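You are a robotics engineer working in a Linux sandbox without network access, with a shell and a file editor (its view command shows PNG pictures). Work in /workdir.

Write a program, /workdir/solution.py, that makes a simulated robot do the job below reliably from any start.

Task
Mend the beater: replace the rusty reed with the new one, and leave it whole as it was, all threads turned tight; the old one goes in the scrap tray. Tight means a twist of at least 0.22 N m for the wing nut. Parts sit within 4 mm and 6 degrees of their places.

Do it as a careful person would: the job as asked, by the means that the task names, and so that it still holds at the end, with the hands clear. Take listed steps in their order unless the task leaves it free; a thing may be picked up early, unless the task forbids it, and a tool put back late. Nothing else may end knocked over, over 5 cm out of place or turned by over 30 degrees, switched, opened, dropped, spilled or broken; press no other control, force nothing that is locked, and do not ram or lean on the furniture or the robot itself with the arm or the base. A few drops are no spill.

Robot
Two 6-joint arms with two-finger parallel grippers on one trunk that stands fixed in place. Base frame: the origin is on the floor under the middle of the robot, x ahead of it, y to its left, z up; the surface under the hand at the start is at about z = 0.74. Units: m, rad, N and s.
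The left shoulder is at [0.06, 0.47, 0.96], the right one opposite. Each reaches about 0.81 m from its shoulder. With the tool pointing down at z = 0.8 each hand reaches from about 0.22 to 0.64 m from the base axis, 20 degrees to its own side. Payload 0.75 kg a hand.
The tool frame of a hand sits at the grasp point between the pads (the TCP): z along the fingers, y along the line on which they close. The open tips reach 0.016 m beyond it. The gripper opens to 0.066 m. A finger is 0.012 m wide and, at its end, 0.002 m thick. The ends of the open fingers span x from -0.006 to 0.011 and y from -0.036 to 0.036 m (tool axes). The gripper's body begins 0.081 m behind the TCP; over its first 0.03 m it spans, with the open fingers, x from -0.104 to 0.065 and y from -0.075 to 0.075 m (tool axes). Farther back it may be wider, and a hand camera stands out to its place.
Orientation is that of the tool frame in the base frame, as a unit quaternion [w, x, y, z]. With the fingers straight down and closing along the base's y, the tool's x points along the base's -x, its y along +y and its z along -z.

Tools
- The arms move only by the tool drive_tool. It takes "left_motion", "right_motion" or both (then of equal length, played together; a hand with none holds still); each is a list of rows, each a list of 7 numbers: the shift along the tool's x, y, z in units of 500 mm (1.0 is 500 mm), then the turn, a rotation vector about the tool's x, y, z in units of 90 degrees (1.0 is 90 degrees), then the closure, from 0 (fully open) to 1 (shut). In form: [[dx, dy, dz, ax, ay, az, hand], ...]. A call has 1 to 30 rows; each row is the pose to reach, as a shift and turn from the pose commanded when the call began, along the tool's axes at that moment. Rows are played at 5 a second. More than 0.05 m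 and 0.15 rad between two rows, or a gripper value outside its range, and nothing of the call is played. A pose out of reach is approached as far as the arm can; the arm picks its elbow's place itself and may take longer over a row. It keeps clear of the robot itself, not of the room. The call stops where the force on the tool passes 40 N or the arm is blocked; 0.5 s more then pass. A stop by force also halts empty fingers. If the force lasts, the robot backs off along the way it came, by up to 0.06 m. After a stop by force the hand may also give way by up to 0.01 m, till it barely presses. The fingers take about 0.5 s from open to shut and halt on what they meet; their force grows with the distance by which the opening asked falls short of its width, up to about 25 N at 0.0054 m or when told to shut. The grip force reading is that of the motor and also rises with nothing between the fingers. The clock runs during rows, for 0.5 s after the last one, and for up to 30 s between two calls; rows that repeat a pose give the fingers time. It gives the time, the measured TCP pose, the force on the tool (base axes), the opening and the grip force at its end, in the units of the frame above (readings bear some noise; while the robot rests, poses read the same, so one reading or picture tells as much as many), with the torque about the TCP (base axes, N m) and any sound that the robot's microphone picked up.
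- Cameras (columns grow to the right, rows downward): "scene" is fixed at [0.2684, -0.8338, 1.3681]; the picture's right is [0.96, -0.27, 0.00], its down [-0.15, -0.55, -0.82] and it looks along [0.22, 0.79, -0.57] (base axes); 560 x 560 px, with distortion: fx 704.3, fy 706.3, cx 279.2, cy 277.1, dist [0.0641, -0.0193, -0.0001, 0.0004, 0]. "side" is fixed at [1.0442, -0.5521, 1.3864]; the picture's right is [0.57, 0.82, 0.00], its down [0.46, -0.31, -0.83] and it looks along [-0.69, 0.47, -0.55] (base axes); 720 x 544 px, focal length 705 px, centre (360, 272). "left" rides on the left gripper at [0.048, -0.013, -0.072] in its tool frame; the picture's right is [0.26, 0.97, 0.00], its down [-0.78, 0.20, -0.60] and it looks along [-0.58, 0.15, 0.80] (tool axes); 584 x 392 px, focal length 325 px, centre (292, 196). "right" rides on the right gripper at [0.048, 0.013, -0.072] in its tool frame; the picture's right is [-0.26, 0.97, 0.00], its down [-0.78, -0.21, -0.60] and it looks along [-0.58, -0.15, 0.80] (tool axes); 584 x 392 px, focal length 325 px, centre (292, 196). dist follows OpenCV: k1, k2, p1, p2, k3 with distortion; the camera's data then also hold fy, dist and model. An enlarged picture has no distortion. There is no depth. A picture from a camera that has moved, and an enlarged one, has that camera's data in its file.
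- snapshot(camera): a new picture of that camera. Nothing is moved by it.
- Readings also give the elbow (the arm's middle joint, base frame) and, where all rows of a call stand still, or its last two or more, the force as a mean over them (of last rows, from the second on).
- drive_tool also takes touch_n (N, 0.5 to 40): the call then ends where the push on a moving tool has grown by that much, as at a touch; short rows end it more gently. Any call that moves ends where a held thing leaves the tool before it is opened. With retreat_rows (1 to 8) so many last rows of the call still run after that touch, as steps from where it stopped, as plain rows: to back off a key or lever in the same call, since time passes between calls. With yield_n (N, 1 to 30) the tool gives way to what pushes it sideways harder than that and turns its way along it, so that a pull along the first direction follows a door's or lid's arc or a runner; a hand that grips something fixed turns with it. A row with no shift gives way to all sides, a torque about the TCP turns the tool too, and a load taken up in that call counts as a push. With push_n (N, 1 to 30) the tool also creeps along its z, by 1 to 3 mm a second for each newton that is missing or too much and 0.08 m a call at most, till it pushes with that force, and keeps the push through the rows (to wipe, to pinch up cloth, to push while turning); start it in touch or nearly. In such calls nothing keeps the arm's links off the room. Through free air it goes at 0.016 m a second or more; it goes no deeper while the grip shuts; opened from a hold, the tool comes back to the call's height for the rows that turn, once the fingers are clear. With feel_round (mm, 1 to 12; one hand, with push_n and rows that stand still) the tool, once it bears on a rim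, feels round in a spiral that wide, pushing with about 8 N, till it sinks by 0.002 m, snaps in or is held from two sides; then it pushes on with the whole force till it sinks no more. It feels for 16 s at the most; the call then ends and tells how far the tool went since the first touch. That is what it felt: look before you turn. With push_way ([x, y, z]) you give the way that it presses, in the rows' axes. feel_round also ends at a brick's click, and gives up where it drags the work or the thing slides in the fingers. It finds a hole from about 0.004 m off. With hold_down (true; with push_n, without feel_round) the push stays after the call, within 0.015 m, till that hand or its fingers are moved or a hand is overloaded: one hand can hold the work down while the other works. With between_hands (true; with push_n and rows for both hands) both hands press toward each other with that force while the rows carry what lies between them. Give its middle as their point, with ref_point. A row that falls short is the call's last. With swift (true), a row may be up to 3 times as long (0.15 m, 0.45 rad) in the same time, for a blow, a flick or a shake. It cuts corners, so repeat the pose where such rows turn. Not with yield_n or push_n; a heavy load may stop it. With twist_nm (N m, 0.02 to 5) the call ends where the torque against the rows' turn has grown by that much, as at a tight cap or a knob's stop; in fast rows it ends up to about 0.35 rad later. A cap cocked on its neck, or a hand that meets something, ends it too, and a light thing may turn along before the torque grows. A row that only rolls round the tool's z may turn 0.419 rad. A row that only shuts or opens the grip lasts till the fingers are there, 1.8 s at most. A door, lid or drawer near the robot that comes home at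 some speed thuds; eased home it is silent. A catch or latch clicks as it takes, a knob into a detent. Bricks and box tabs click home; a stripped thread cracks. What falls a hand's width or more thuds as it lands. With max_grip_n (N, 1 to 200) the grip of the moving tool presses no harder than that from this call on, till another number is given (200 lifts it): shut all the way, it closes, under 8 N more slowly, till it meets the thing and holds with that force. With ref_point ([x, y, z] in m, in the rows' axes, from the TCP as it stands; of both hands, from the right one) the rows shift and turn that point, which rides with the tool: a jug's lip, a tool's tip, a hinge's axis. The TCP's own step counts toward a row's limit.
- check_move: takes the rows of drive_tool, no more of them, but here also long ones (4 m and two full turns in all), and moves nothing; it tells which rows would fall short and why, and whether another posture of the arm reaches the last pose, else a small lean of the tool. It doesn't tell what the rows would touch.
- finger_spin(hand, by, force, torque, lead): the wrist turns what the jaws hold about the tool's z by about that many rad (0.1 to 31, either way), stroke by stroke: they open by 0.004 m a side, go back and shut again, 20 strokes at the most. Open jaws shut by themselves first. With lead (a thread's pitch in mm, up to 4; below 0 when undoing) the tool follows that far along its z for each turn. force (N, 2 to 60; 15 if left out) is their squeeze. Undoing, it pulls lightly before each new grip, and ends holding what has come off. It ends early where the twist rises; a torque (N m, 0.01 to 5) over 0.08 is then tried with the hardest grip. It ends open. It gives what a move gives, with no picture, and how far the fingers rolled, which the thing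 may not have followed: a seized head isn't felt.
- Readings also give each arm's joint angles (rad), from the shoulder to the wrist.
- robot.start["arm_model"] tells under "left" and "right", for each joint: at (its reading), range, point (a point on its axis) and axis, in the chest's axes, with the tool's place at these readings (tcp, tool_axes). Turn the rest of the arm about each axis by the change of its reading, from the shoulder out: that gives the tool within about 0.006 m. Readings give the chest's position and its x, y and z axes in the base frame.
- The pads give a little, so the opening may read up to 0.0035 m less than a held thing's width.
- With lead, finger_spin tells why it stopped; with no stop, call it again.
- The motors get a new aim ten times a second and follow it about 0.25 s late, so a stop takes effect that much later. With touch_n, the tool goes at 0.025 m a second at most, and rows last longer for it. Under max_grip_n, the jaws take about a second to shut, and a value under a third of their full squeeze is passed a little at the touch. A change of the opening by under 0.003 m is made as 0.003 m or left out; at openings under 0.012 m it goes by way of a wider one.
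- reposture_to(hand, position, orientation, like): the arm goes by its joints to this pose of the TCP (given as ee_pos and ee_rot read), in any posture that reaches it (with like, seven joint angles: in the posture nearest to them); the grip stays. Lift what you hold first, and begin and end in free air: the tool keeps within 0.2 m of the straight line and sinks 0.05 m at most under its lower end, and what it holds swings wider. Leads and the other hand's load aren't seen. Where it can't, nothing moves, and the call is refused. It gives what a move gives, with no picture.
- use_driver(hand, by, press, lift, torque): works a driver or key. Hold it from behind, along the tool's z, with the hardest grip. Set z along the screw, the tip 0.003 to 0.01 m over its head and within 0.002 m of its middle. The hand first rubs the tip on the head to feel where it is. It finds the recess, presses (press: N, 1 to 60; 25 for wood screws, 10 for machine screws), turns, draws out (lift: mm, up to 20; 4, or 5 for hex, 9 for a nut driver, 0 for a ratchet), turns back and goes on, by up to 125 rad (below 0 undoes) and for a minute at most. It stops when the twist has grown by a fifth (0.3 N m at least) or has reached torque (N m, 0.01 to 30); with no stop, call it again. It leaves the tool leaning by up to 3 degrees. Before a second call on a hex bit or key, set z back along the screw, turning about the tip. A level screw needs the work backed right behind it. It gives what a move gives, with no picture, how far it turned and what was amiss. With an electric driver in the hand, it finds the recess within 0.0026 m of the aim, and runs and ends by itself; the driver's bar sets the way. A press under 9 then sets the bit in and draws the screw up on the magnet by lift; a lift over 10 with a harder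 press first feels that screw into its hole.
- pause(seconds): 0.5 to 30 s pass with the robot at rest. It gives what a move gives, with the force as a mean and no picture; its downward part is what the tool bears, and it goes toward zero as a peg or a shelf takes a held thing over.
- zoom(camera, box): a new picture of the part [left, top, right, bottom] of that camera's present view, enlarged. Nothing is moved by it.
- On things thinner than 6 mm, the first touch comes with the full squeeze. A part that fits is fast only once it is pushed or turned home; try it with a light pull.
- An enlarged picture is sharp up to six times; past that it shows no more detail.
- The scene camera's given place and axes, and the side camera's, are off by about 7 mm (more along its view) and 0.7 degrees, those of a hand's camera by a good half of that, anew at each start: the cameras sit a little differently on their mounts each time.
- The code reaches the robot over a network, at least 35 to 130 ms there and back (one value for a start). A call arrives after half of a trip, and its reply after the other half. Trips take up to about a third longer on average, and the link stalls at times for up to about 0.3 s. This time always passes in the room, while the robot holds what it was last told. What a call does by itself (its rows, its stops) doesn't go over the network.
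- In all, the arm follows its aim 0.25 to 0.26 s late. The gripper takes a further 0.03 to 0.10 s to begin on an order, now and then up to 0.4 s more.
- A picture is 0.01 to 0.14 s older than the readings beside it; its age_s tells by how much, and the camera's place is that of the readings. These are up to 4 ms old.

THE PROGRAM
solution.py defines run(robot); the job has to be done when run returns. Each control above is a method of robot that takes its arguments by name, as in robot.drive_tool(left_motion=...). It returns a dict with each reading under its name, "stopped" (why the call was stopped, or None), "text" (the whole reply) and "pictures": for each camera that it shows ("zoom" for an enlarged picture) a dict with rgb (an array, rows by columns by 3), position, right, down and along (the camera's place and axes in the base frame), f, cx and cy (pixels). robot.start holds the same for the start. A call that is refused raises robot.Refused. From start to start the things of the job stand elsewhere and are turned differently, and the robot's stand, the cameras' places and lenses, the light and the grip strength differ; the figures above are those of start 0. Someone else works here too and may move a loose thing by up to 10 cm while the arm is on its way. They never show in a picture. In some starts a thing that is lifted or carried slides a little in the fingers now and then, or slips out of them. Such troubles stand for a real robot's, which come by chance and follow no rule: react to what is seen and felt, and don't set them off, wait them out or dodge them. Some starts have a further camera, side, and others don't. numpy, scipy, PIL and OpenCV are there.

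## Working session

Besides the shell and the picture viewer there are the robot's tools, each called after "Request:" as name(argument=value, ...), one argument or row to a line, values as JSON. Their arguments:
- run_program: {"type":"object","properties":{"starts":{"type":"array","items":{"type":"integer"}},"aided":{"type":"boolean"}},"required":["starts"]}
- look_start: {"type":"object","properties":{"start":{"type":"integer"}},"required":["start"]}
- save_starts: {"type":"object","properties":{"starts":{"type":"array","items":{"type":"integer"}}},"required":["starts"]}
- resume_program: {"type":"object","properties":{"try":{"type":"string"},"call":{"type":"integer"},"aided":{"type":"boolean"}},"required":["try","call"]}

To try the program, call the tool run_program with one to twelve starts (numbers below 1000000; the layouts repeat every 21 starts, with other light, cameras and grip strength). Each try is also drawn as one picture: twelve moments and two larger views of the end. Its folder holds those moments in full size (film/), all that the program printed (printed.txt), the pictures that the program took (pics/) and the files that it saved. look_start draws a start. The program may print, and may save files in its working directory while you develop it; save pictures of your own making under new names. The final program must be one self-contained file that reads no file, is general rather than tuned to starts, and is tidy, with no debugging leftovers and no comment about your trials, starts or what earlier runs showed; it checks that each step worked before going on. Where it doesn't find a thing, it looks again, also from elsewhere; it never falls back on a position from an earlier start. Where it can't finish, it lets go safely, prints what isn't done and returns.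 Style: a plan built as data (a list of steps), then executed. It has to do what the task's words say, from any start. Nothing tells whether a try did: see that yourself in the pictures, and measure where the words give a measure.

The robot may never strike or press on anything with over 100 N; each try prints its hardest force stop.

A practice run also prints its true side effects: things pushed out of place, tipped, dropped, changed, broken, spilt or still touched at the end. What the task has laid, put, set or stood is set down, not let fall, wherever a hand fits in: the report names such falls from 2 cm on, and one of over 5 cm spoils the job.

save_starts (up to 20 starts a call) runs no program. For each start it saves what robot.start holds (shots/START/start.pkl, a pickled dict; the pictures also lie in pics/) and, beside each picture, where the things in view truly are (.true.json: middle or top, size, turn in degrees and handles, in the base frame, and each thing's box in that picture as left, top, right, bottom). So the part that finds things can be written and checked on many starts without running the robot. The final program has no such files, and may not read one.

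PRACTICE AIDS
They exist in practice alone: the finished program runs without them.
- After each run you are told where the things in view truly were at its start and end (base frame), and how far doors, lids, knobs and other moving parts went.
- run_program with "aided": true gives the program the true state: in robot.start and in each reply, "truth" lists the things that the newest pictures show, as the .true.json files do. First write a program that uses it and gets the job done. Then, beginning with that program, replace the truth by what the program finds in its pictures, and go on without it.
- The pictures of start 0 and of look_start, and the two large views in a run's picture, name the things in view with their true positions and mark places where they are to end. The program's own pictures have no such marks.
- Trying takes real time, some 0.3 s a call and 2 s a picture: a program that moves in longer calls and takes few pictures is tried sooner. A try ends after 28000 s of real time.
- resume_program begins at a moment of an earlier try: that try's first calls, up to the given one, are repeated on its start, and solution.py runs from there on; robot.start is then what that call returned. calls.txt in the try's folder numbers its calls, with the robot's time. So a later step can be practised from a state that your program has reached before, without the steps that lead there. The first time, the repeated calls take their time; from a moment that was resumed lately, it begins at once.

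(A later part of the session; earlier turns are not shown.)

```bash
cd /workdir; cat src/d_vision.py
```

```text
# ---------------------------------------------------------------- seeing

def likeness(colour, rgb):
    """From 0 to 1: how well pixel values go with a colour's name."""
    r, g, b = np.moveaxis(np.log(np.asarray(rgb, np.float32) + 6), -1, 0)
    green = np.minimum(g - r, g - b + 0.04)
    measure = {"wood": lambda: np.minimum((r - g) / 0.12, (r - 3.6) / 0.3),
               "blue": lambda: (b - r - 0.2) / 0.3,
               "mat": lambda: green / 0.1,
               "metal": lambda: 1.3 - green / 0.1,
               "grey": lambda: np.minimum(1.3 - green / 0.1, 2 - np.abs(r - b) / 0.2),
               "dark": lambda: (4.5 - np.maximum(np.maximum(r, g), b)) / 0.3}[colour]()
    return np.clip(measure, 0, 1)


def blocked(eye, points, solids, swell=0.0):
    """Which of the sight lines from the eye to the points pass through one of the solids."""
    hit = np.zeros(len(points), bool)
    for shape, where in solids:
        own_eye, ways = (eye - where[:3, 3]) @ where[:3, :3], (points - eye) @ where[:3, :3]
        for part in shape:
            start = part.planes[:, :3] @ own_eye + part.planes[:, 3] - swell
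            rate = ways @ part.planes[:, :3].T
            rate[np.abs(rate) < 1e-9] = 1e-9
            share = -start / rate
            enter = np.where(rate < 0, share, 0).max(axis=1).clip(0)
            leave = np.where(rate > 0, share, 1).min(axis=1).clip(None, 1)
            hit |= enter < leave
    return hit


class View:
    """A picture, free of distortion, and the camera that took it."""

    def __init__(self, picture, camera):
        self.camera = camera
        self.focal = np.array([picture["f"], picture.get("fy", picture["f"])], float)
        self.centre = np.array([picture["cx"], picture["cy"]], float)
        rgb = np.ascontiguousarray(picture["rgb"])
        if np.any(picture.get("dist", 0)):
            lens = np.array([[self.focal[0], 0, self.centre[0]], [0, self.focal[1], self.centre[1]], [0, 0, 1]])
            rgb = cv2.undistort(rgb, lens, np.asarray(picture["dist"], float))
        self.centre -= 0.5
        self.rgb = rgb.astype(np.float32)
        self.size = np.array(rgb.shape[1::-1])
        self.blurred = {}

    def pixels(self, points, eye=None):
        local = at(inv(self.camera.pose if eye is None else eye), points)
        return local[..., :2] / np.maximum(local[..., 2:], 1e-3) * self.focal + self.centre

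    def inside(self, pixels, margin=3):
        return np.all((pixels > margin) & (pixels < self.size - 1 - margin), axis=-1)

    def read(self, pixels, image=None):
        grid = pixels.reshape(len(pixels), -1, 2).astype(np.float32)
        image = self.rgb if image is None else image
        values = cv2.remap(image, grid, None, cv2.INTER_LINEAR, borderMode=cv2.BORDER_CONSTANT)
        return values.reshape(pixels.shape[:-1] + image.shape[2:])

    def tint(self, colour, blur):
        """The blurred likeness of the picture to a colour and to the mat."""
        if (colour, blur) not in self.blurred:
            both = np.dstack([likeness(colour, self.rgb), likeness("mat", self.rgb)])
            self.blurred[colour, blur] = cv2.GaussianBlur(both, (0, 0), blur * 0.6)
        return self.blurred[colour, blur]

    def hidden(self, points, margin=0.0):
        """Which of the points the robot or a thing hides from the camera."""
        eye = self.camera.pose[:3, 3]
        things = [thing for thing in self.camera.belief.things if thing is not self.camera.parent]
        rough = [solid for thing in things if thing.name in ROBOT_PARTS for solid in thing.solids()]
        fine = [solid for thing in things if thing.name not in ROBOT_PARTS for solid in thing.solids()]
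        return blocked(eye, points, rough, margin) | blocked(eye, points, fine, -0.1 * MM)


ROBOT_PARTS, FEWEST_MARKS = ("left", "right", "finger"), 15


class Marks:
    """Points on those edges of a thing that a view should show."""

    def __init__(self, view, thing, spacing=5, anywhere=False):
        self.view, self.thing = view, thing
        where = thing.pose
        eye = at(inv(where), view.camera.pose[:3, 3])
        a, b, n1, n2 = np.moveaxis(np.concatenate([part.edges for part in thing.shape]), 1, 0)
        part = np.concatenate([[i] * len(p.edges) for i, p in enumerate(thing.shape)]).astype(int)
        front1, front2 = (np.sum(unit(eye - a) * n, axis=1) for n in (n1, n2))
        outline = (front1 > 0) != (front2 > 0)
        crease = (np.minimum(front1, front2) > 0.12) & (np.sum(n1 * n2, axis=1) < 0.5)
        along, out = unit(b - a), unit(n1 + n2)
        side = unit(np.cross(along, eye - a))
        side *= np.sign(np.sum(side * out, axis=1))[:, None]
        inset = np.array([p.rounding for p in thing.shape])[part, None] * (
            np.where(outline[:, None], side, out) - n1 - n2)
        length = np.linalg.norm(unit(a - eye) - unit(b - eye), axis=1) * view.focal[0] * (outline | crease)
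        counts = np.diff(np.cumsum(np.minimum(length / spacing, 100)).astype(int), prepend=0)
        edge = np.repeat(np.arange(len(a)), counts)
        share = (np.arange(len(edge)) - (np.cumsum(counts) - counts)[edge] + 0.5) / counts[edge]
        points = (a + inset)[edge] + (b - a)[edge] * share[:, None]
        probes = at(where, points + out[edge] * MM)
        if anywhere:
            keep = ~blocked(view.camera.pose[:3, 3], probes, [(thing.shape, where)], -0.1 * MM)
        else:
            keep = view.inside(view.pixels(probes), 5)
            keep[keep] = ~view.hidden(probes[keep], 0 if thing.name == "finger" else 0.7 * MM)
        self.edge, self.points, self.count = edge[keep], points[keep], int(keep.sum())
        self.along, self.side, self.outline = along[self.edge], side[self.edge], outline[self.edge]
        self.colours = np.array([p.colour for p in thing.shape])[part[self.edge]]
        self.lengthwise = np.abs(self.along[:, 1]) > 0.9
        eye, beside = view.camera.pose[:3, 3], at(where, self.points + 2.5 * MM * self.side)
        behind = [solid for other in view.camera.belief.things for solid in other.solids()
                  if other.shape[0].colour == thing.shape[0].colour]
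        self.stark = self.outline & ~blocked(eye, eye + 3 * (beside - eye), behind)

    def lay(self):
        """Their pixels, with unit steps along the edge and outward across it."""
        steps = np.stack([0 * self.along, self.along, self.side]) * 1e-4
        here, ahead, out = self.view.pixels(at(self.thing.pose, self.points + steps))
        tangent = unit(ahead - here)
        normal = tangent[:, ::-1] * (1, -1)
        return here, tangent, normal * np.sign(np.sum(normal * (out - here), axis=1))[:, None]

    def match(self, reach):
        """Look for each point's edge in the picture, up to so many pixels across it."""
        here, tangent, self.normal = self.lay()
        steps = np.arange(-reach - 4, reach + 4.1, 0.5)
        grid = (here[:, None, None] + self.normal[:, None, None] * steps[:, None, None]
                + tangent[:, None, None] * np.array([-2, -0.7, 0.7, 2])[:, None])
        profile = self.view.read(np.clip(grid, 0, self.view.size - 1)).mean(axis=2)
        smooth = cv2.GaussianBlur(profile, (5, 1), 1.0)
        slope = np.linalg.norm(smooth[:, 9:-7] - smooth[:, 7:-9], axis=2)
        inner, outer = profile[:, 3:-13], profile[:, 13:-3]
        strength = np.linalg.norm(np.log(inner + 12) - np.log(outer + 12), axis=2)
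        worth = np.minimum(slope / 8, 1) * (0.3 + np.tanh(strength / 0.4)) * (1 + slope / 200)
        for colour in set(self.colours):
            mine = self.colours == colour
            anyway = 0.7 if colour == "metal" else 0.05       # metal mirrors what is round it
            worth[mine] *= anyway + (1 - anyway) * likeness(colour, inner[mine])
            rim = mine & self.outline
            if colour in ("wood", "blue"):
                worth[rim] *= 1 - 0.5 * likeness(colour, outer[rim])
            if colour == "grey":
                worth[rim] *= 0.15 + 0.85 * likeness("mat", outer[rim])
        peak = (slope[:, 1:-1] >= slope[:, :-2]) & (slope[:, 1:-1] > slope[:, 2:])
        worth = worth[:, 1:-1] * peak
        best = np.argmax(worth * np.exp(-0.5 * (steps[9:-9] / (0.8 * reach)) ** 2), axis=1)
        row = np.arange(self.count)
        low, top, high = (slope[row, best + k] for k in range(3))
        offset = steps[9:-9][best] + 0.25 * np.clip((low - high) / np.minimum(low - 2 * top + high, -1e-6), -1, 1)
        self.target = here + self.normal * offset[:, None]
        self.worth = np.clip(worth[row, best] - 0.1, 0, 1)
        self.bare = likeness("mat", profile[:, len(steps) // 2 - 7]) * (self.colours != "metal")

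    def misfit(self):
        """Pixels by which the points miss their edges, how that changes with the thing's pose, and their weights."""
        camera, where = self.view.camera.pose, self.thing.pose
        points = at(where, self.points)
        local = at(inv(camera), points)
        miss = np.sum((self.view.pixels(points) - self.target) * self.normal, axis=1)
        across = self.normal * self.view.focal / local[:, 2:]
        rate = np.c_[across, -np.sum(across * local[:, :2], axis=1) / local[:, 2]] @ camera[:3, :3].T
        self.per_mm = self.view.focal[0] / local[:, 2] * MM
        shared = np.bincount(self.edge)[self.edge] * (0.2 ** 2 + (0.15 * self.per_mm) ** 2) / 2
        weight = self.worth * np.where(self.outline, 1, 0.5) / (0.5 ** 2 + shared)
        return miss, np.c_[rate, np.cross(points - where[:3, 3], rate)], weight

    def votes(self):
        """For each point of the outline, how it speaks for the fit or against it: most where the mat shows instead."""
        miss = self.misfit()[0]
        hit = (np.abs(miss) < np.maximum(1.2, 0.5 * self.per_mm)) & (self.worth > 0.15)
        doubtful = np.where(self.colours == "metal", 0.8, 0.55)
        in_shade = (self.colours == "grey") & (self.points[:, 2] < 0.003)
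        against = (doubtful + self.bare) * np.where(in_shade, 0.25, 1)
        return (np.where(hit, 1, -against) * np.where(self.stark, 1, 0.5))[self.outline]


def say_of(marks):
    """Weights for the points of outlines: the few on a long thing's ends count for more than those on its sides."""
    lengthwise = np.concatenate([m.lengthwise[m.outline] for m in marks] + [[]]) > 0
    say = np.where(lengthwise, 1, np.clip(0.7 * lengthwise.sum() / max((~lengthwise).sum(), 1), 1, 4))
    return say * len(say) / max(say.sum(), 1)


class Sighting:
    """The belief as it would be if these things show in the view near where a step of the errors takes them."""

    def __init__(self, view, things, step, reach):
        belief = view.camera.belief
        before = belief.state()
        self.marks, self.surprise, cov = [], 0.0, before[1]
        for reach in [r for r in (12, 8, 5) if r < reach + 2] + [4, 3, 2.5]:
            belief.restore(before, step)
            self.marks = [marks for marks in (Marks(view, thing) for thing in things) if marks.count]
            for marks in self.marks:
                marks.match(reach)
            for _ in range(3 if self.marks else 0):
                info, pull = np.zeros_like(cov), np.zeros(len(cov))
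                for marks in self.marks:
                    miss, rate, weight = marks.misfit()
                    weight *= np.where(marks.stark | (reach < 5), 1, 0.05) / (1 + (miss / (0.3 * reach)) ** 2) ** 2
                    rates = marks.thing.rates_from(view.camera)
                    info += rates.T @ (rate.T * weight @ rate) @ rates
                    pull -= rates.T @ (rate.T @ (miss * weight))
                keep = np.linalg.inv(np.eye(len(cov)) + info @ before[1])
                force = keep @ (info @ step + pull)
                step, cov = before[1] @ force, before[1] @ keep
                self.surprise = float(step @ force)
                belief.restore(before, step)
        votes = np.concatenate([marks.votes() for marks in self.marks] + [[]]) * say_of(self.marks)
        self.count, self.share = len(votes), votes.clip(0).sum() / max(np.abs(votes).sum(), 1)
        self.score = votes.sum() - 0.5 * self.surprise
        self.step, self.state = step, (belief.state()[0], (cov + cov.T) / 2)
        belief.restore(before)

    def is_good(self, need):
        return self.count >= FEWEST_MARKS and self.share >= need and self.surprise < 45


def in_view(view, things):
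    """Whether enough of these things should show in the view."""
    return sum(Marks(view, thing).outline.sum() for thing in things) >= FEWEST_MARKS


def guesses(view, things, keep=6):
    """Steps of the errors to begin a fit from: none, and where that is too unsure, the best by the colours."""
    cov, pivot = view.camera.belief.cov, things[0].pose[:3, 3]
    found = [(np.zeros(len(cov)), 3.0)]
    marks = [m for m in (Marks(view, thing, 4, anywhere=True) for thing in things) if m.outline.any()]
    if not marks:
        return found
    rates = things[0].rates_from(view.camera)
    spread = rates @ cov @ rates.T + 1e-12 * np.eye(6)
    root, chance = np.linalg.cholesky(spread), np.random.default_rng(0)
    slide = unit(np.linalg.solve(root, np.r_[things[0].pose[:3, 1], 0, 0, 0]))
    points = np.concatenate([at(m.thing.pose, m.points[m.outline]) for m in marks])
    normals = np.concatenate([m.lay()[2][m.outline] for m in marks])
    colours = np.concatenate([m.colours[m.outline] for m in marks])
    odds = say_of(marks) * (0.15 + view.inside(view.pixels(points), -20))
    some = chance.choice(len(points), 100, p=odds / odds.sum())
    points, normals, colours = points[some], normals[some], colours[some]

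    def pixels(draws):
        steps = draws @ root.T
        axes = Rotation.from_rotvec(steps[:, 3:]).as_matrix()
        return view.pixels((points - pivot) @ axes.transpose(0, 2, 1) + pivot + steps[:, None, :3])

    def rated(draws, blur):
        here, score = pixels(draws), -0.15 * np.sum(draws ** 2, axis=1)
        for colour in set(colours):
            mine, image = colours == colour, view.tint(colour, blur)
            inner, outer = (view.read(here[:, mine] + s * blur * normals[mine], image) for s in (-1, 1))
            score += np.sum(inner[..., 0] * (1.05 - outer[..., 0] + 0.6 * outer[..., 1]) - 0.5 * inner[..., 1], axis=1)
        return here, score

    draws = chance.normal(size=(40, 6))
    unsure = np.median(np.linalg.norm(pixels(draws) - pixels(0 * draws[:1]), axis=2))
    found = [(np.zeros(len(cov)), float(np.clip(2.5 * unsure, 3, 8)))]
    if unsure < 2.5:
        return found
    size = np.ptp(view.pixels(points), axis=0).max()
    blur = int(np.clip(min(unsure / 3, size / 6), 2, 12))
    draws = 1.25 * chance.normal(size=(int(np.clip(150 * (unsure / blur) ** 2, 600, 6000)), 6))
    here, score = rated(draws, blur)
    for _ in range(keep):
        best = np.argmax(score)
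        score[np.abs(here - here[best]).mean(axis=(1, 2)) < 1.5 * blur] = -np.inf
        draw = draws[best]
        for fine in np.maximum(blur // np.array([1, 1, 2, 2, 3, 12]), 2):
            for near in (chance.normal(size=(200, 6)) * min(1.2 * fine / unsure, 0.6), np.outer(np.linspace(-4, 4, 81), slide)):
                near = draw + np.r_[near, np.zeros((1, 6))]
                draw = near[np.argmax(rated(near, fine)[1])]
        found.append((cov @ rates.T @ np.linalg.solve(spread, root @ draw), 12))
    return found


def sight(view, things):
    """The best sighting of things that belong together; a poor one is tried again, shifted along their length."""
    best = max((Sighting(view, things, step, reach) for step, reach in guesses(view, things)), key=lambda s: s.score)
    cov, rates = view.camera.belief.cov, things[0].pose[:3, 1] @ things[0].rates_from(view.camera)[:3]
    spread = np.sqrt(rates @ cov @ rates)
    if 0.5 < best.share < 0.9 and spread > 0.8 * MM:
        shifts = np.array([-3, -2, -1, 1, 2, 3]) * min(spread, 2.5 * MM)
        others = [Sighting(view, things, best.step + cov @ rates * shift / spread ** 2, 4) for shift in shifts]
        best = max([best] + others, key=lambda s: s.score)
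    return best
```

```bash
cd /workdir; cat src/e_arm.py src/f_bench.py
```

```text
# ---------------------------------------------------------------- the arms

UPPER_ARM, FOREARM, HAND_LENGTH = np.array([0.0595, 0, 0.3]), 0.3, 0.2
JOINT_AXES = np.array([Z, Y, Y, Z, Y, Z])
JOINT_RANGE = np.array([(-1.7, 1.7), (-1.2, 1.17), (0.55, 2.7), (-1.9, 1.9), (0.3, 2.12), (-2.92, 2.92)])
WEIGHTS = {1: ((0.02, 0, 0.2), 8.0), 2: ((0, 0, 0.15), 7.0), 5: ((0.01, 0, 0.09), 6.0)}    # link: where, N
DROOP = np.array([0, 20, 9, 0, 0, 0]) * 1e-3            # rad by which the joints rest beyond their aim,
DRAG = np.array([1.6, 13, 6, 2.8, 2.5, 4]) * 1e-3       # by which they trail it,
JERK = np.array([1.2, 3, 3.5, 2, 2.5, 2.5]) * 1e-3      # and by which a small step of theirs comes out amiss
RUN_UP = np.array([7, 10, 12, 10, 10, 10]) * 1e-3       # rad that they must move to come to rest alike each time
SLACK = np.array([0.8, 1, 1.2, 2.5, 2, 1.5]) * 1e-3     # rad of the readings' error that change with posture
ROLL = np.eye(6)[5]
WRIST_REACH, FULL_OPENING = 0.59, 0.066
FINGER_TIP = np.array([3.6, 0, 15.4]) * MM
DOWN = turned(Y * np.pi)


def links(q):
    """The frames after each of the six joints, and the tool's, from the shoulder."""
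    frames, here = [], np.eye(4)
    for angle, axis, reach in zip(q, JOINT_AXES, (0 * Z, 0 * Z, UPPER_ARM, FOREARM * Z, 0 * Z, 0 * Z)):
        here = here @ pose(reach, turn(axis * angle))
        frames.append(here)
    return np.array(frames + [here @ pose(HAND_LENGTH * Z)])


def joint_rates(frames, point):
    """How a point of the tool shifts, and the tool turns, with each joint."""
    axes = np.einsum("jab,jb->ja", frames[:6, :3, :3], JOINT_AXES)
    return np.r_[np.cross(axes, point - frames[:6, :3, 3]).T, axes.T]


def joints_for(tool):
    """Joint angles for a tool pose seen from the shoulder, elbow up; the arm is straight where it is too far."""
    wrist = tool[:3, 3] - HAND_LENGTH * tool[:3, 2]
    out, upper = np.hypot(*wrist[:2]), norm(UPPER_ARM)
    bend = np.arccos(np.clip((wrist @ wrist - upper ** 2 - FOREARM ** 2) / (2 * upper * FOREARM), -1, 1))
    kink = np.arctan2(UPPER_ARM[0], UPPER_ARM[2])
    lean = np.arctan2(out, wrist[2]) - np.arctan2(FOREARM * np.sin(bend), upper + FOREARM * np.cos(bend))
    q = [np.arctan2(wrist[1], wrist[0]), lean - kink, bend + kink]
    rest = (turn(Z * q[0]) @ turn(Y * (q[1] + q[2]))).T @ tool[:3, :3]
    return np.r_[q, np.arctan2(rest[1, 2], rest[0, 2]), np.arccos(np.clip(rest[2, 2], -1, 1)),
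                 np.arctan2(rest[2, 1], -rest[2, 0])]


def ease_of(q):
    """How far (rad) the joints stay from their limits; below zero they are beyond them."""
    return min((q - JOINT_RANGE[:, 0]).min(), (JOINT_RANGE[:, 1] - q).min())


class Arm(Thing):
    """An arm, as the tool's true pose. Its value: the joint readings' offsets, their slack, and their sag by load."""

    def __init__(self, belief, side, link):
        self.link, self.sign = link, 1 if side == "left" else -1
        self.shoulder = np.array([0.06, 0.47 * self.sign, 0.96])
        foot = Thing(belief, "shoulder", value=pose(self.shoulder), doubt=doubts(1.2, 1.2, 0.15))
        doubt = np.r_[0.024, 0.02, 0.02, 0.06, 0.045, 0.055, SLACK, 0, 0.0012, 0.003, 0.008, 0.008, 0]
        super().__init__(belief, side, PALM, foot, np.zeros(18), doubt)
        usual, rates = links((0.8 * -self.sign, 0.45, 1.2, 0, 1.45, 0)), np.zeros((3, len(belief.cov)))
        rates[:, self.slot][:, :6] = joint_rates(usual, usual[-1, :3, 3])[:3]
        belief.measure(rates, np.zeros(3), np.full(3, 10 * MM))      # the offsets turn the tool more than they shift it
        self.fingers = [Thing(belief, "finger", finger(s), self) for s in (-1, 1)]
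        s = -self.sign
        mount = np.c_[(-0.256 * s, 0.9667, 0), (-0.7757, -0.2054 * s, -0.5967), (-0.5768, -0.1527 * s, 0.8025)]
        mount = pose((0.048, 0.0129 * s, -0.0723), Rotation.from_matrix(mount).as_matrix())
        self.camera = Thing(belief, side + " camera", (), self, mount, doubts(2.4, 2.4, 0.3, 0.3))
        self.camera.loosen_along_z(4.5 * MM)
        self.joints = self.aim = self.cached = self.load = self.grasp = self.held_width = None
        self.offset, self.way, self.opening = DROOP.copy(), np.zeros(6), FULL_OPENING

    stepped = staticmethod(np.add)

    def read(self, reply):
        """Take in the readings."""
        q = np.array(reply[self.name + "_joint angles"])[[0, 1, 3, 4, 5, 6]]
        q *= (-1, 1, 1, -1, 1, -1) if self.name == "left" else 1
        frames = links(q)
        rates = joint_rates(frames, frames[-1, :3, 3])[:3]
        miss = reply[self.name + "_ee_pos"] - self.shoulder - frames[-1, :3, 3]
        q += rates.T @ np.linalg.solve(rates @ rates.T + 0.02 * np.eye(3), miss)
        if self.joints is not None:
            kept = np.exp(-norm((q - self.joints) * (1, 1, 1, 1, 1, 0.1)) / 0.4 - 0.01)
            scale = np.ones(len(self.belief.cov))
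            scale[self.slot][6:12] = kept
            self.belief.cov *= np.outer(scale, scale)
            self.value = self.value * scale[self.slot]
            self.loosen(np.r_[np.zeros(6), SLACK * np.sqrt(1 - kept ** 2), np.zeros(6)])
        self.joints, self.cached = q, None
        self.torques = sum(joint_rates(frames, at(frames[i], where))[2] * -weight * (np.arange(6) <= i)
                           for i, (where, weight) in WEIGHTS.items()) - (0, 6, 2.7, 0, 0, 0)
        self.width, self.twist = reply[self.name + "_width"], -frames[-1, :3, 2] @ reply[self.name + "_torque"]
        for s, thing in zip((-1, 1), self.fingers):
            thing.value = pose(Y * s * self.width / 2)

    @property
    def errors(self):
        return self.value[:6] + self.value[6:12] + self.value[12:] * self.torques

    @property
    def frames(self):
        if self.cached is None or self.cached[0] is not self.value:
            self.cached = self.value, links(self.joints + self.errors)
        return self.parent.pose @ self.cached[1]

    @property
    def pose(self):
        return self.frames[-1]

    def own_rates(self):
        rates = joint_rates(self.frames, np.zeros(3))
        return np.c_[rates, rates, rates * self.torques]

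    def solids(self, q=None):
        frames = self.frames if q is None else self.parent.pose @ links(q + self.errors)
        return [(PALM, frames[-1])] + [(shape, frames[i]) for i, shape in LINKS.items()]

    def finger_solids(self, tool, opening):
        return [(thing.shape, tool @ pose(Y * s * opening / 2)) for s, thing in zip((-1, 1), self.fingers)]

    def body(self, q):
        """The arm with its fingers and its load, as they would be at these readings."""
        solids = self.solids(q)
        move = solids[0][1] @ inv(self.pose)
        riders = [thing for thing in self.belief.things if thing is not self and thing.rides_on(self)]
        return solids + [(shape, move @ where) for thing in riders for shape, where in thing.solids()]

    def solve(self, target):
        """The joint readings at which the tool would truly be at this pose."""
        return joints_for(inv(self.parent.pose) @ target) - self.errors

    def ease(self, target):
        return ease_of(self.solve(target))

    def hoisted(self, target, height):
        """The pose so far above another, drawn in where the arm is too short."""
        target = raised(target, height)
        wrist = at(target, -HAND_LENGTH * Z) - self.shoulder
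        excess = max(np.hypot(*wrist[:2]) - np.sqrt(max(WRIST_REACH ** 2 - wrist[2] ** 2, 0.04)), 0)
        return pose(-excess * unit(wrist * (1, 1, 0))) @ target

    def commanded(self, aim=None):
        return pose(self.shoulder) @ links(self.aim if aim is None else aim)[-1]

    def synchronise(self):
        """Make the commanded pose a known one."""
        self.aim, self.offset = self.joints - DROOP, DROOP.copy()
        x, y, z, w = Rotation.from_matrix(self.commanded()[:3, :3]).as_quat()
        self.link.call("reposture_to", hand=self.name, position=self.commanded()[:3, 3].tolist(),
                       orientation=[float(v) for v in (w, x, y, z)])

    def drive(self, aims, openings=None, **options):
        """Play joint aims, a row each; gives why the robot stopped, if it did."""
        openings = np.broadcast_to(self.opening if openings is None else openings, len(aims))
        for first in range(0, len(aims), 30):
            start, rows, spin = inv(self.commanded()), [], np.zeros(3)
            for aim, opening in zip(aims[first:first + 30], openings[first:]):
                step = start @ self.commanded(aim)
                short = turn_of(step)
                spin = min(short, short - 2 * np.pi * unit(short), key=lambda v: norm(v - spin))
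                rows.append(np.r_[step[:3, 3] / 0.5, spin / (np.pi / 2), 1 - opening / FULL_OPENING].tolist())
                last, self.opening = aim, float(opening)
            stopped = self.link.call("drive_tool", **{self.name + "_motion": rows}, **options)["stopped"]
            self.aim = self.joints - self.offset if stopped else last
            if stopped:
                return stopped
        return None

    def follow(self, path, holds=1, free=True, **options):
        """Lead the joints through readings, aiming past each by what its friction keeps back."""
        aims, here, before = [], self.joints, self.aim
        for q in path:
            moves = np.abs(q - here) > 0.0012
            self.way, here = np.where(moves, np.sign(q - here), self.way), np.where(moves, q, here)
            aim = here - self.offset + DRAG * self.way
            step = gap(self.commanded(before), self.commanded(aim))
            count = int(max(norm(step[:3]) / 0.047, norm(step[3:]) / 0.14)) + 1
            aims += [before + (aim - before) * (i + 1) / count for i in range(count)]
            before = aim
        stopped = self.drive(aims + [before] * holds, **options)
        if free and not stopped:
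            self.offset = self.joints - self.aim + DRAG * self.way
        return stopped

    def line(self, *targets, speed=0.1, **options):
        """Take the tool straight through poses (m/s)."""
        path = []
        for start, target in zip((self.pose,) + targets, targets):
            step = gap(start, target)
            count = int(max(norm(step[:3]) / speed, norm(step[3:]) / min(6 * speed, 0.55)) * 5) + 1
            path += [self.solve(nudged(start, step * (i + 1) / count)) for i in range(count)]
        if any(np.abs(b - a).max() > 0.6 or ease_of(b) < -0.15 for a, b in zip([self.joints] + path, path)):
            raise Trouble(f"the {self.name} arm cannot go straight there")
        return self.follow(path, **options)

    def swing(self, route, speed=0.2):
        """Take the joints straight through these readings."""
        path = []
        for start, end in zip([self.joints] + route, route):
            distance = norm(links(end)[-1, :3, 3] - links(start)[-1, :3, 3])
            count = int(max(distance / speed, np.abs(end - start).max() / 0.6) * 5) + 1
            path += list(np.linspace(start, end, count + 1)[1:])
        self.offset = (self.offset + DROOP) / 2
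        return self.follow(path)

    def rolled(self, angle, pace=0.4):
        """Aims that turn the tool about its own axis, by so many rad a row at most."""
        return list(np.linspace(self.aim, self.aim + ROLL * angle, int(abs(angle) / pace) + 2)[1:])

    def grip(self, opening, rows=1, **options):
        return self.drive([self.aim] * rows, opening, **options)

    def misses(self, target, points):
        """By how much points of the tool and its turn miss a pose, and how that changes with each joint."""
        frames = self.frames
        now = at(frames[-1], points)
        rates = [joint_rates(frames, point) for point in now]
        return (np.r_[(at(target, points) - now).ravel(), gap(frames[-1], target)[3:]],
                np.concatenate([r[:3] for r in rates] + [rates[0][3:]]))

    def settle(self, target, points, across, up, lean, tries):
        """Work the tool's points to within so many mm of their places, by as few joints as will do."""
        allowed = np.r_[np.tile((across, across, up), len(points)) * MM, [lean * DEG] * 3]
        for _ in range(tries):
            miss, rates = self.misses(target, points)
            miss, rates = miss / allowed, rates / allowed[:, None]
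            if np.linalg.norm(miss.reshape(-1, 3), axis=1).max() < 1:
                break
            choices = []
            for used in itertools.product((0, 1), repeat=6):
                part = rates * used
                step = np.linalg.solve(part.T @ part + 100 * np.eye(6), part.T @ miss)
                jerk = JERK * np.where(np.sign(step) == self.way, 1, 1.6)
                if any(used) and np.all(np.abs(step[np.flatnonzero(used)]) > 0.0012):
                    choices.append((norm(part @ step - miss) ** 2 + 0.5 * np.sum((part * jerk) ** 2), step))
            stopped = choices and self.follow([self.joints + min(choices, key=lambda c: c[0])[1]])
            if stopped:
                return stopped
        return None

    def approach(self, target, points, across, up, tries=5):
        """Come down to a pose, the same way again and again, until the tool's points land within so many mm."""
        q = self.solve(target)
        back = self.solve(raised(target, 0.009)) - q
        way = np.where(back > 0, -1, 1)
        back = -way * np.maximum(np.abs(back), RUN_UP)
        aim = q - self.offset + DRAG * way
        for attempt in range(tries):
            ramp = [aim + back * share for share in (0.8, 0.6, 0.45, 0.3, 0.15, 0, 0)]
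            stopped = self.drive([aim + back - 2 * DRAG * way] * 2 + ramp)
            if stopped:
                return stopped
            self.way, self.offset = way, self.joints - aim + DRAG * way
            miss = (at(target, points) - at(self.pose, points)) / MM
            if np.hypot(*miss.T[:2]).max() < across * (1 + 0.1 * attempt) and np.abs(miss[:, 2]).max() < up:
                break
            aim = aim + (q - self.joints) * (0.7 if attempt else 1)
        return None


class Link:
    """The robot, with both arms kept up to date from each of its replies."""

    def __init__(self, robot, belief):
        self.robot, self.reply = robot, robot.start
        self.arms = [Arm(belief, side, self) for side in ("left", "right")]
        for arm in self.arms:
            arm.read(robot.start)

    def call(self, tool, **arguments):
        reply = getattr(self.robot, tool)(**arguments)
        if "left_ee_pos" in reply:
            self.reply = reply
            for arm in self.arms:
                arm.read(reply)
        return reply


# ---------------------------------------------------------------- the bench and how it is watched

TABLE_HEIGHT = 0.74
CAP_SEAT, REED_SEAT, BLOCK_SEAT = pose(Z * 0.111), pose(Z * 0.030), pose(Z * 0.010)
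STUD_SPAN, STUD_TOP, THREAD_TOP, NUT_SEAT = 0.129, 0.147, 0.141, 0.135
MOVED, NUDGED = doubts(22, yaw=7), doubts(5, yaw=2)
CELL, MAP_CORNER, MAP_SIZE = 0.005, np.array([0.1, -0.6]), (140, 240)


def corners(things):
    return np.concatenate([at(thing.pose, part.corners) for thing in things for part in thing.shape])


class Mat:
    """A map of where the bare mat has been seen."""

    cells = np.dstack([np.moveaxis(np.indices(MAP_SIZE), 0, 2) * CELL + MAP_CORNER, np.full(MAP_SIZE, TABLE_HEIGHT)])

    def __init__(self):
        self.bare = np.zeros(MAP_SIZE, np.uint8)

    def add(self, view):
        colours = view.read(view.pixels(self.cells), cv2.GaussianBlur(view.rgb, (0, 0), 1.2))
        green = (likeness("mat", colours) > 0.7) & (colours[..., 1] > 35)
        self.bare |= cv2.morphologyEx(green.astype(np.uint8), cv2.MORPH_OPEN, np.ones((3, 3)))

    def add_under(self, thing):
        own = at(inv(thing.pose), self.cells)[..., :2]
        self.bare |= np.all(np.abs(own) < thing.shape[0].corners[:, :2].max(axis=0) + 0.012, axis=2)

    def margins(self, shape, places):
        """How far inside the mat a shape stays at each of these poses."""
        bare = cv2.morphologyEx(self.bare, cv2.MORPH_CLOSE, np.ones((3, 3)))
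        depth = cv2.distanceTransform(np.pad(bare, 1), cv2.DIST_L2, 5)[1:-1, 1:-1] * CELL
        dots, places = np.concatenate([part.dots for part in shape]), np.array(places)
        points = dots @ places[:, :2, :3].transpose(0, 2, 1) + places[:, None, :2, 3]
        cells = np.clip(((points - MAP_CORNER) / CELL).round().astype(int), 0, np.array(MAP_SIZE) - 1)
        return depth[cells[..., 0], cells[..., 1]].min(axis=1)


class Bench:
    """The arms, the cameras and the things of the job."""

    def __init__(self, robot):
        self.belief = belief = Belief()
        self.link, self.mat = Link(robot, belief), Mat()
        self.arms = self.left, self.right = self.link.arms
        picture = robot.start["pictures"]["scene"]
        axes = Rotation.from_matrix(np.c_[picture["right"], picture["down"], picture["along"]]).as_matrix()
        self.scene = Thing(belief, "scene camera", value=pose(picture["position"], axes), doubt=doubts(5, 5, 0.5, 0.5))
        self.scene.loosen_along_z(9 * MM)
        self.lenses = {camera: View(robot.start["pictures"][camera.name.split()[0]], camera)
                       for camera in (self.scene, self.left.camera, self.right.camera)}
        self.table = Thing(belief, "table", value=pose(Z * TABLE_HEIGHT), doubt=doubts(up=1.5))
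        self.frame = Thing(belief, "beater", FRAME, self.table)
        self.cap = Thing(belief, "cap", CAP, self.frame, CAP_SEAT, doubts(0.1))
        self.nuts = {name: Thing(belief, name + " nut", NUT, self.frame, pose((0, s * STUD_SPAN, NUT_SEAT)), doubts(yaw=3))
                     for name, s in (("left", 1), ("right", -1))}
        self.old_reed = Thing(belief, "rusty reed", reed_shape("dark"), self.frame, REED_SEAT, doubts(0.3))
        self.block = Thing(belief, "reed block", BLOCK, self.table)
        self.new_reed = Thing(belief, "new reed", reed_shape("blue"), self.block, BLOCK_SEAT, doubts(0.7, 0.3, 0.3, 0.3))
        self.tray = Thing(belief, "scrap tray", TRAY, self.table)
        for thing in (self.frame, self.block, self.tray):
            self.mark_found(thing, False)

    def mark_found(self, thing, found):
        for other in self.belief.things:
            if other.rides_on(thing):
                other.found = found

    def base_of(self, thing):
        """What stands on the table, or is held, and bears a thing."""
        return thing if thing.parent is self.table or thing.parent in self.arms else self.base_of(thing.parent)

    def group(self, thing):
        """What is looked for to tell where a thing is."""
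        if thing is self.frame:
            return [thing] + [self.cap] * (self.cap.parent is thing)
        if thing is self.block:
            return [self.new_reed] * (self.new_reed.parent is thing) + [thing]
        return [thing]

    def view(self, camera, points=None):
        """A new picture; with points, enlarged round them as far as that shows more."""
        name, lens = camera.name.split()[0], self.lenses[camera]
        if points is not None:
            pixels = np.clip(lens.pixels(points), 0, lens.size)
            scale = lens.focal[0] / np.linalg.norm(points - camera.pose[:3, 3], axis=1).mean()
            times = min((lens.size / (np.ptp(pixels, axis=0) + 0.03 * scale)).min(), 3000 / scale, 6)
            if times > 1.25:
                half = lens.size / times / 2
                middle = np.clip((pixels.min(axis=0) + pixels.max(axis=0)) / 2, half, lens.size - half)
                window = [int(v) for v in np.r_[middle - half, middle + half].round()]
                return View(self.link.call("zoom", camera=name, box=window)["pictures"]["zoom"], camera)
        return View(self.link.call("snapshot", camera=name)["pictures"][name], camera)

    def see(self, view, things, need=0.72):
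        """Take in what the view tells of things that belong together; gives whether they showed."""
        sighting = in_view(view, things) and sight(view, things)
        good = bool(sighting) and sighting.is_good(need)
        if good:
            self.belief.restore(sighting.state)
        return good

    def see_again(self, view, thing, doubt, pivot=None, need=0.72):
        """The same for a thing that may have been moved by about so much; it takes clear signs to believe that."""
        before, things, fits = self.belief.state(), self.group(thing), []
        if not in_view(view, things):
            return False
        for share in (0, 0.2, 1, 0.25):
            self.belief.restore(before)
            if share == 0.25:                         # once more, from where the widest fit took it
                thing.value = fits[-1][0].state[0][self.belief.things.index(thing)]
            thing.loosen(share * doubt, pivot)
            fits.append((sight(view, things), self.belief.state(), need if share <= 0.2 else max(need, 0.8)))
            if fits[0][0].share > 0.96 and fits[0][0].surprise < 8:
                break
        fits = [(fit, state) for fit, state, least in fits if fit.is_good(least)]
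        best = max((fit.score for fit, _ in fits), default=0)
        self.belief.restore(next((state for fit, state in fits if fit.score + 0.1 * fit.count + 3 > best), before))
        return bool(fits) and self.see(view, things, need)

    def hubs(self, view, near, reach):
        """Poses where a view shows something like a nut's top, a ring round a dark hole; the likeliest first."""
        offsets = np.moveaxis(np.mgrid[-reach:reach:MM, -reach:reach:MM], 0, 2)
        points = np.dstack([offsets + near[:2, 3], np.full(offsets.shape[:2], self.table.pose[2, 3] + 0.011)])
        picture = np.log(view.read(view.pixels(points))[..., ::2].sum(axis=2) + 30)
        radius = np.hypot(*np.mgrid[-10:11, -10:11])
        hole, ring, round_it = (cv2.filter2D(picture, -1, zone / zone.sum())
                                for zone in (radius < 2.3, (radius > 4) & (radius < 6.5), (radius > 8) & (radius < 10)))
        score, found = np.minimum(ring - hole, 2 * (ring - round_it) + 0.3), []
        for nut in self.nuts.values():
            score[np.linalg.norm(points - nut.pose[:3, 3], axis=2) < 0.02 * nut.found] = 0
        while len(found) < 5 and score.max() > 0.1:
            found.append(points.reshape(-1, 3)[np.argmax(score)])
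            score[np.linalg.norm(points - found[-1], axis=2) < 0.01] = 0
        return [flat(*point, yaw * DEG) for point in found for yaw in range(0, 180, 30)]

    def search(self, view, thing, near, reach):
        """Look for a thing that stands on the table, outward from a pose."""
        before, small = self.belief.state(), thing.shape is NUT
        if small:
            places, doubt = self.hubs(view, near, reach), doubts(1.5, yaw=12)
        else:
            steps = itertools.product(np.arange(-4, 5) * 0.12, np.arange(-4, 5) * 0.12, np.array([0, 40, -40, 90]) * DEG)
            steps = sorted((s for s in steps if np.hypot(*s[:2]) <= reach), key=lambda s: np.hypot(*s[:2]) + 0.12 * abs(s[2]))
            places, doubt = [pose((x, y, 0)) @ near @ turned(Z * yaw) for x, y, yaw in steps], doubts(44, yaw=14)
        self.mark_found(thing, True)

        def tried(place, share):
            self.belief.restore(before)
            thing.place(flat(*place[:2, 3], 0, yaw_of(place)), share * doubt, self.table)
            if not view.inside(view.pixels(thing.pose[:3, 3]), -40):
                return None
            sighting = sight(view, self.group(thing))
            self.belief.restore(sighting.state)
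            sighting.place = thing.pose
            outline = sum(Marks(view, part, anywhere=True).outline.sum() for part in self.group(thing))
            whole = sighting.count > 0.4 * outline and thing.pose[0, 3] > 0.19
            return sighting if whole and sighting.count > (20 if small else 40) and sighting.share > 0.45 else None

        best = None
        for place in places:
            if 0.19 < place[0, 3] < 0.7 and (small or not (best and best.share > 0.87)):
                sighting = tried(place, 1)
                again = sighting and tried(sighting.place, 0.3)
                best = max(filter(None, (best, sighting, again)), key=lambda s: s.score, default=None)
        found = best is not None and best.share > 0.72
        self.belief.restore(best.state if found else before)
        self.mark_found(thing, found)
        return found
```

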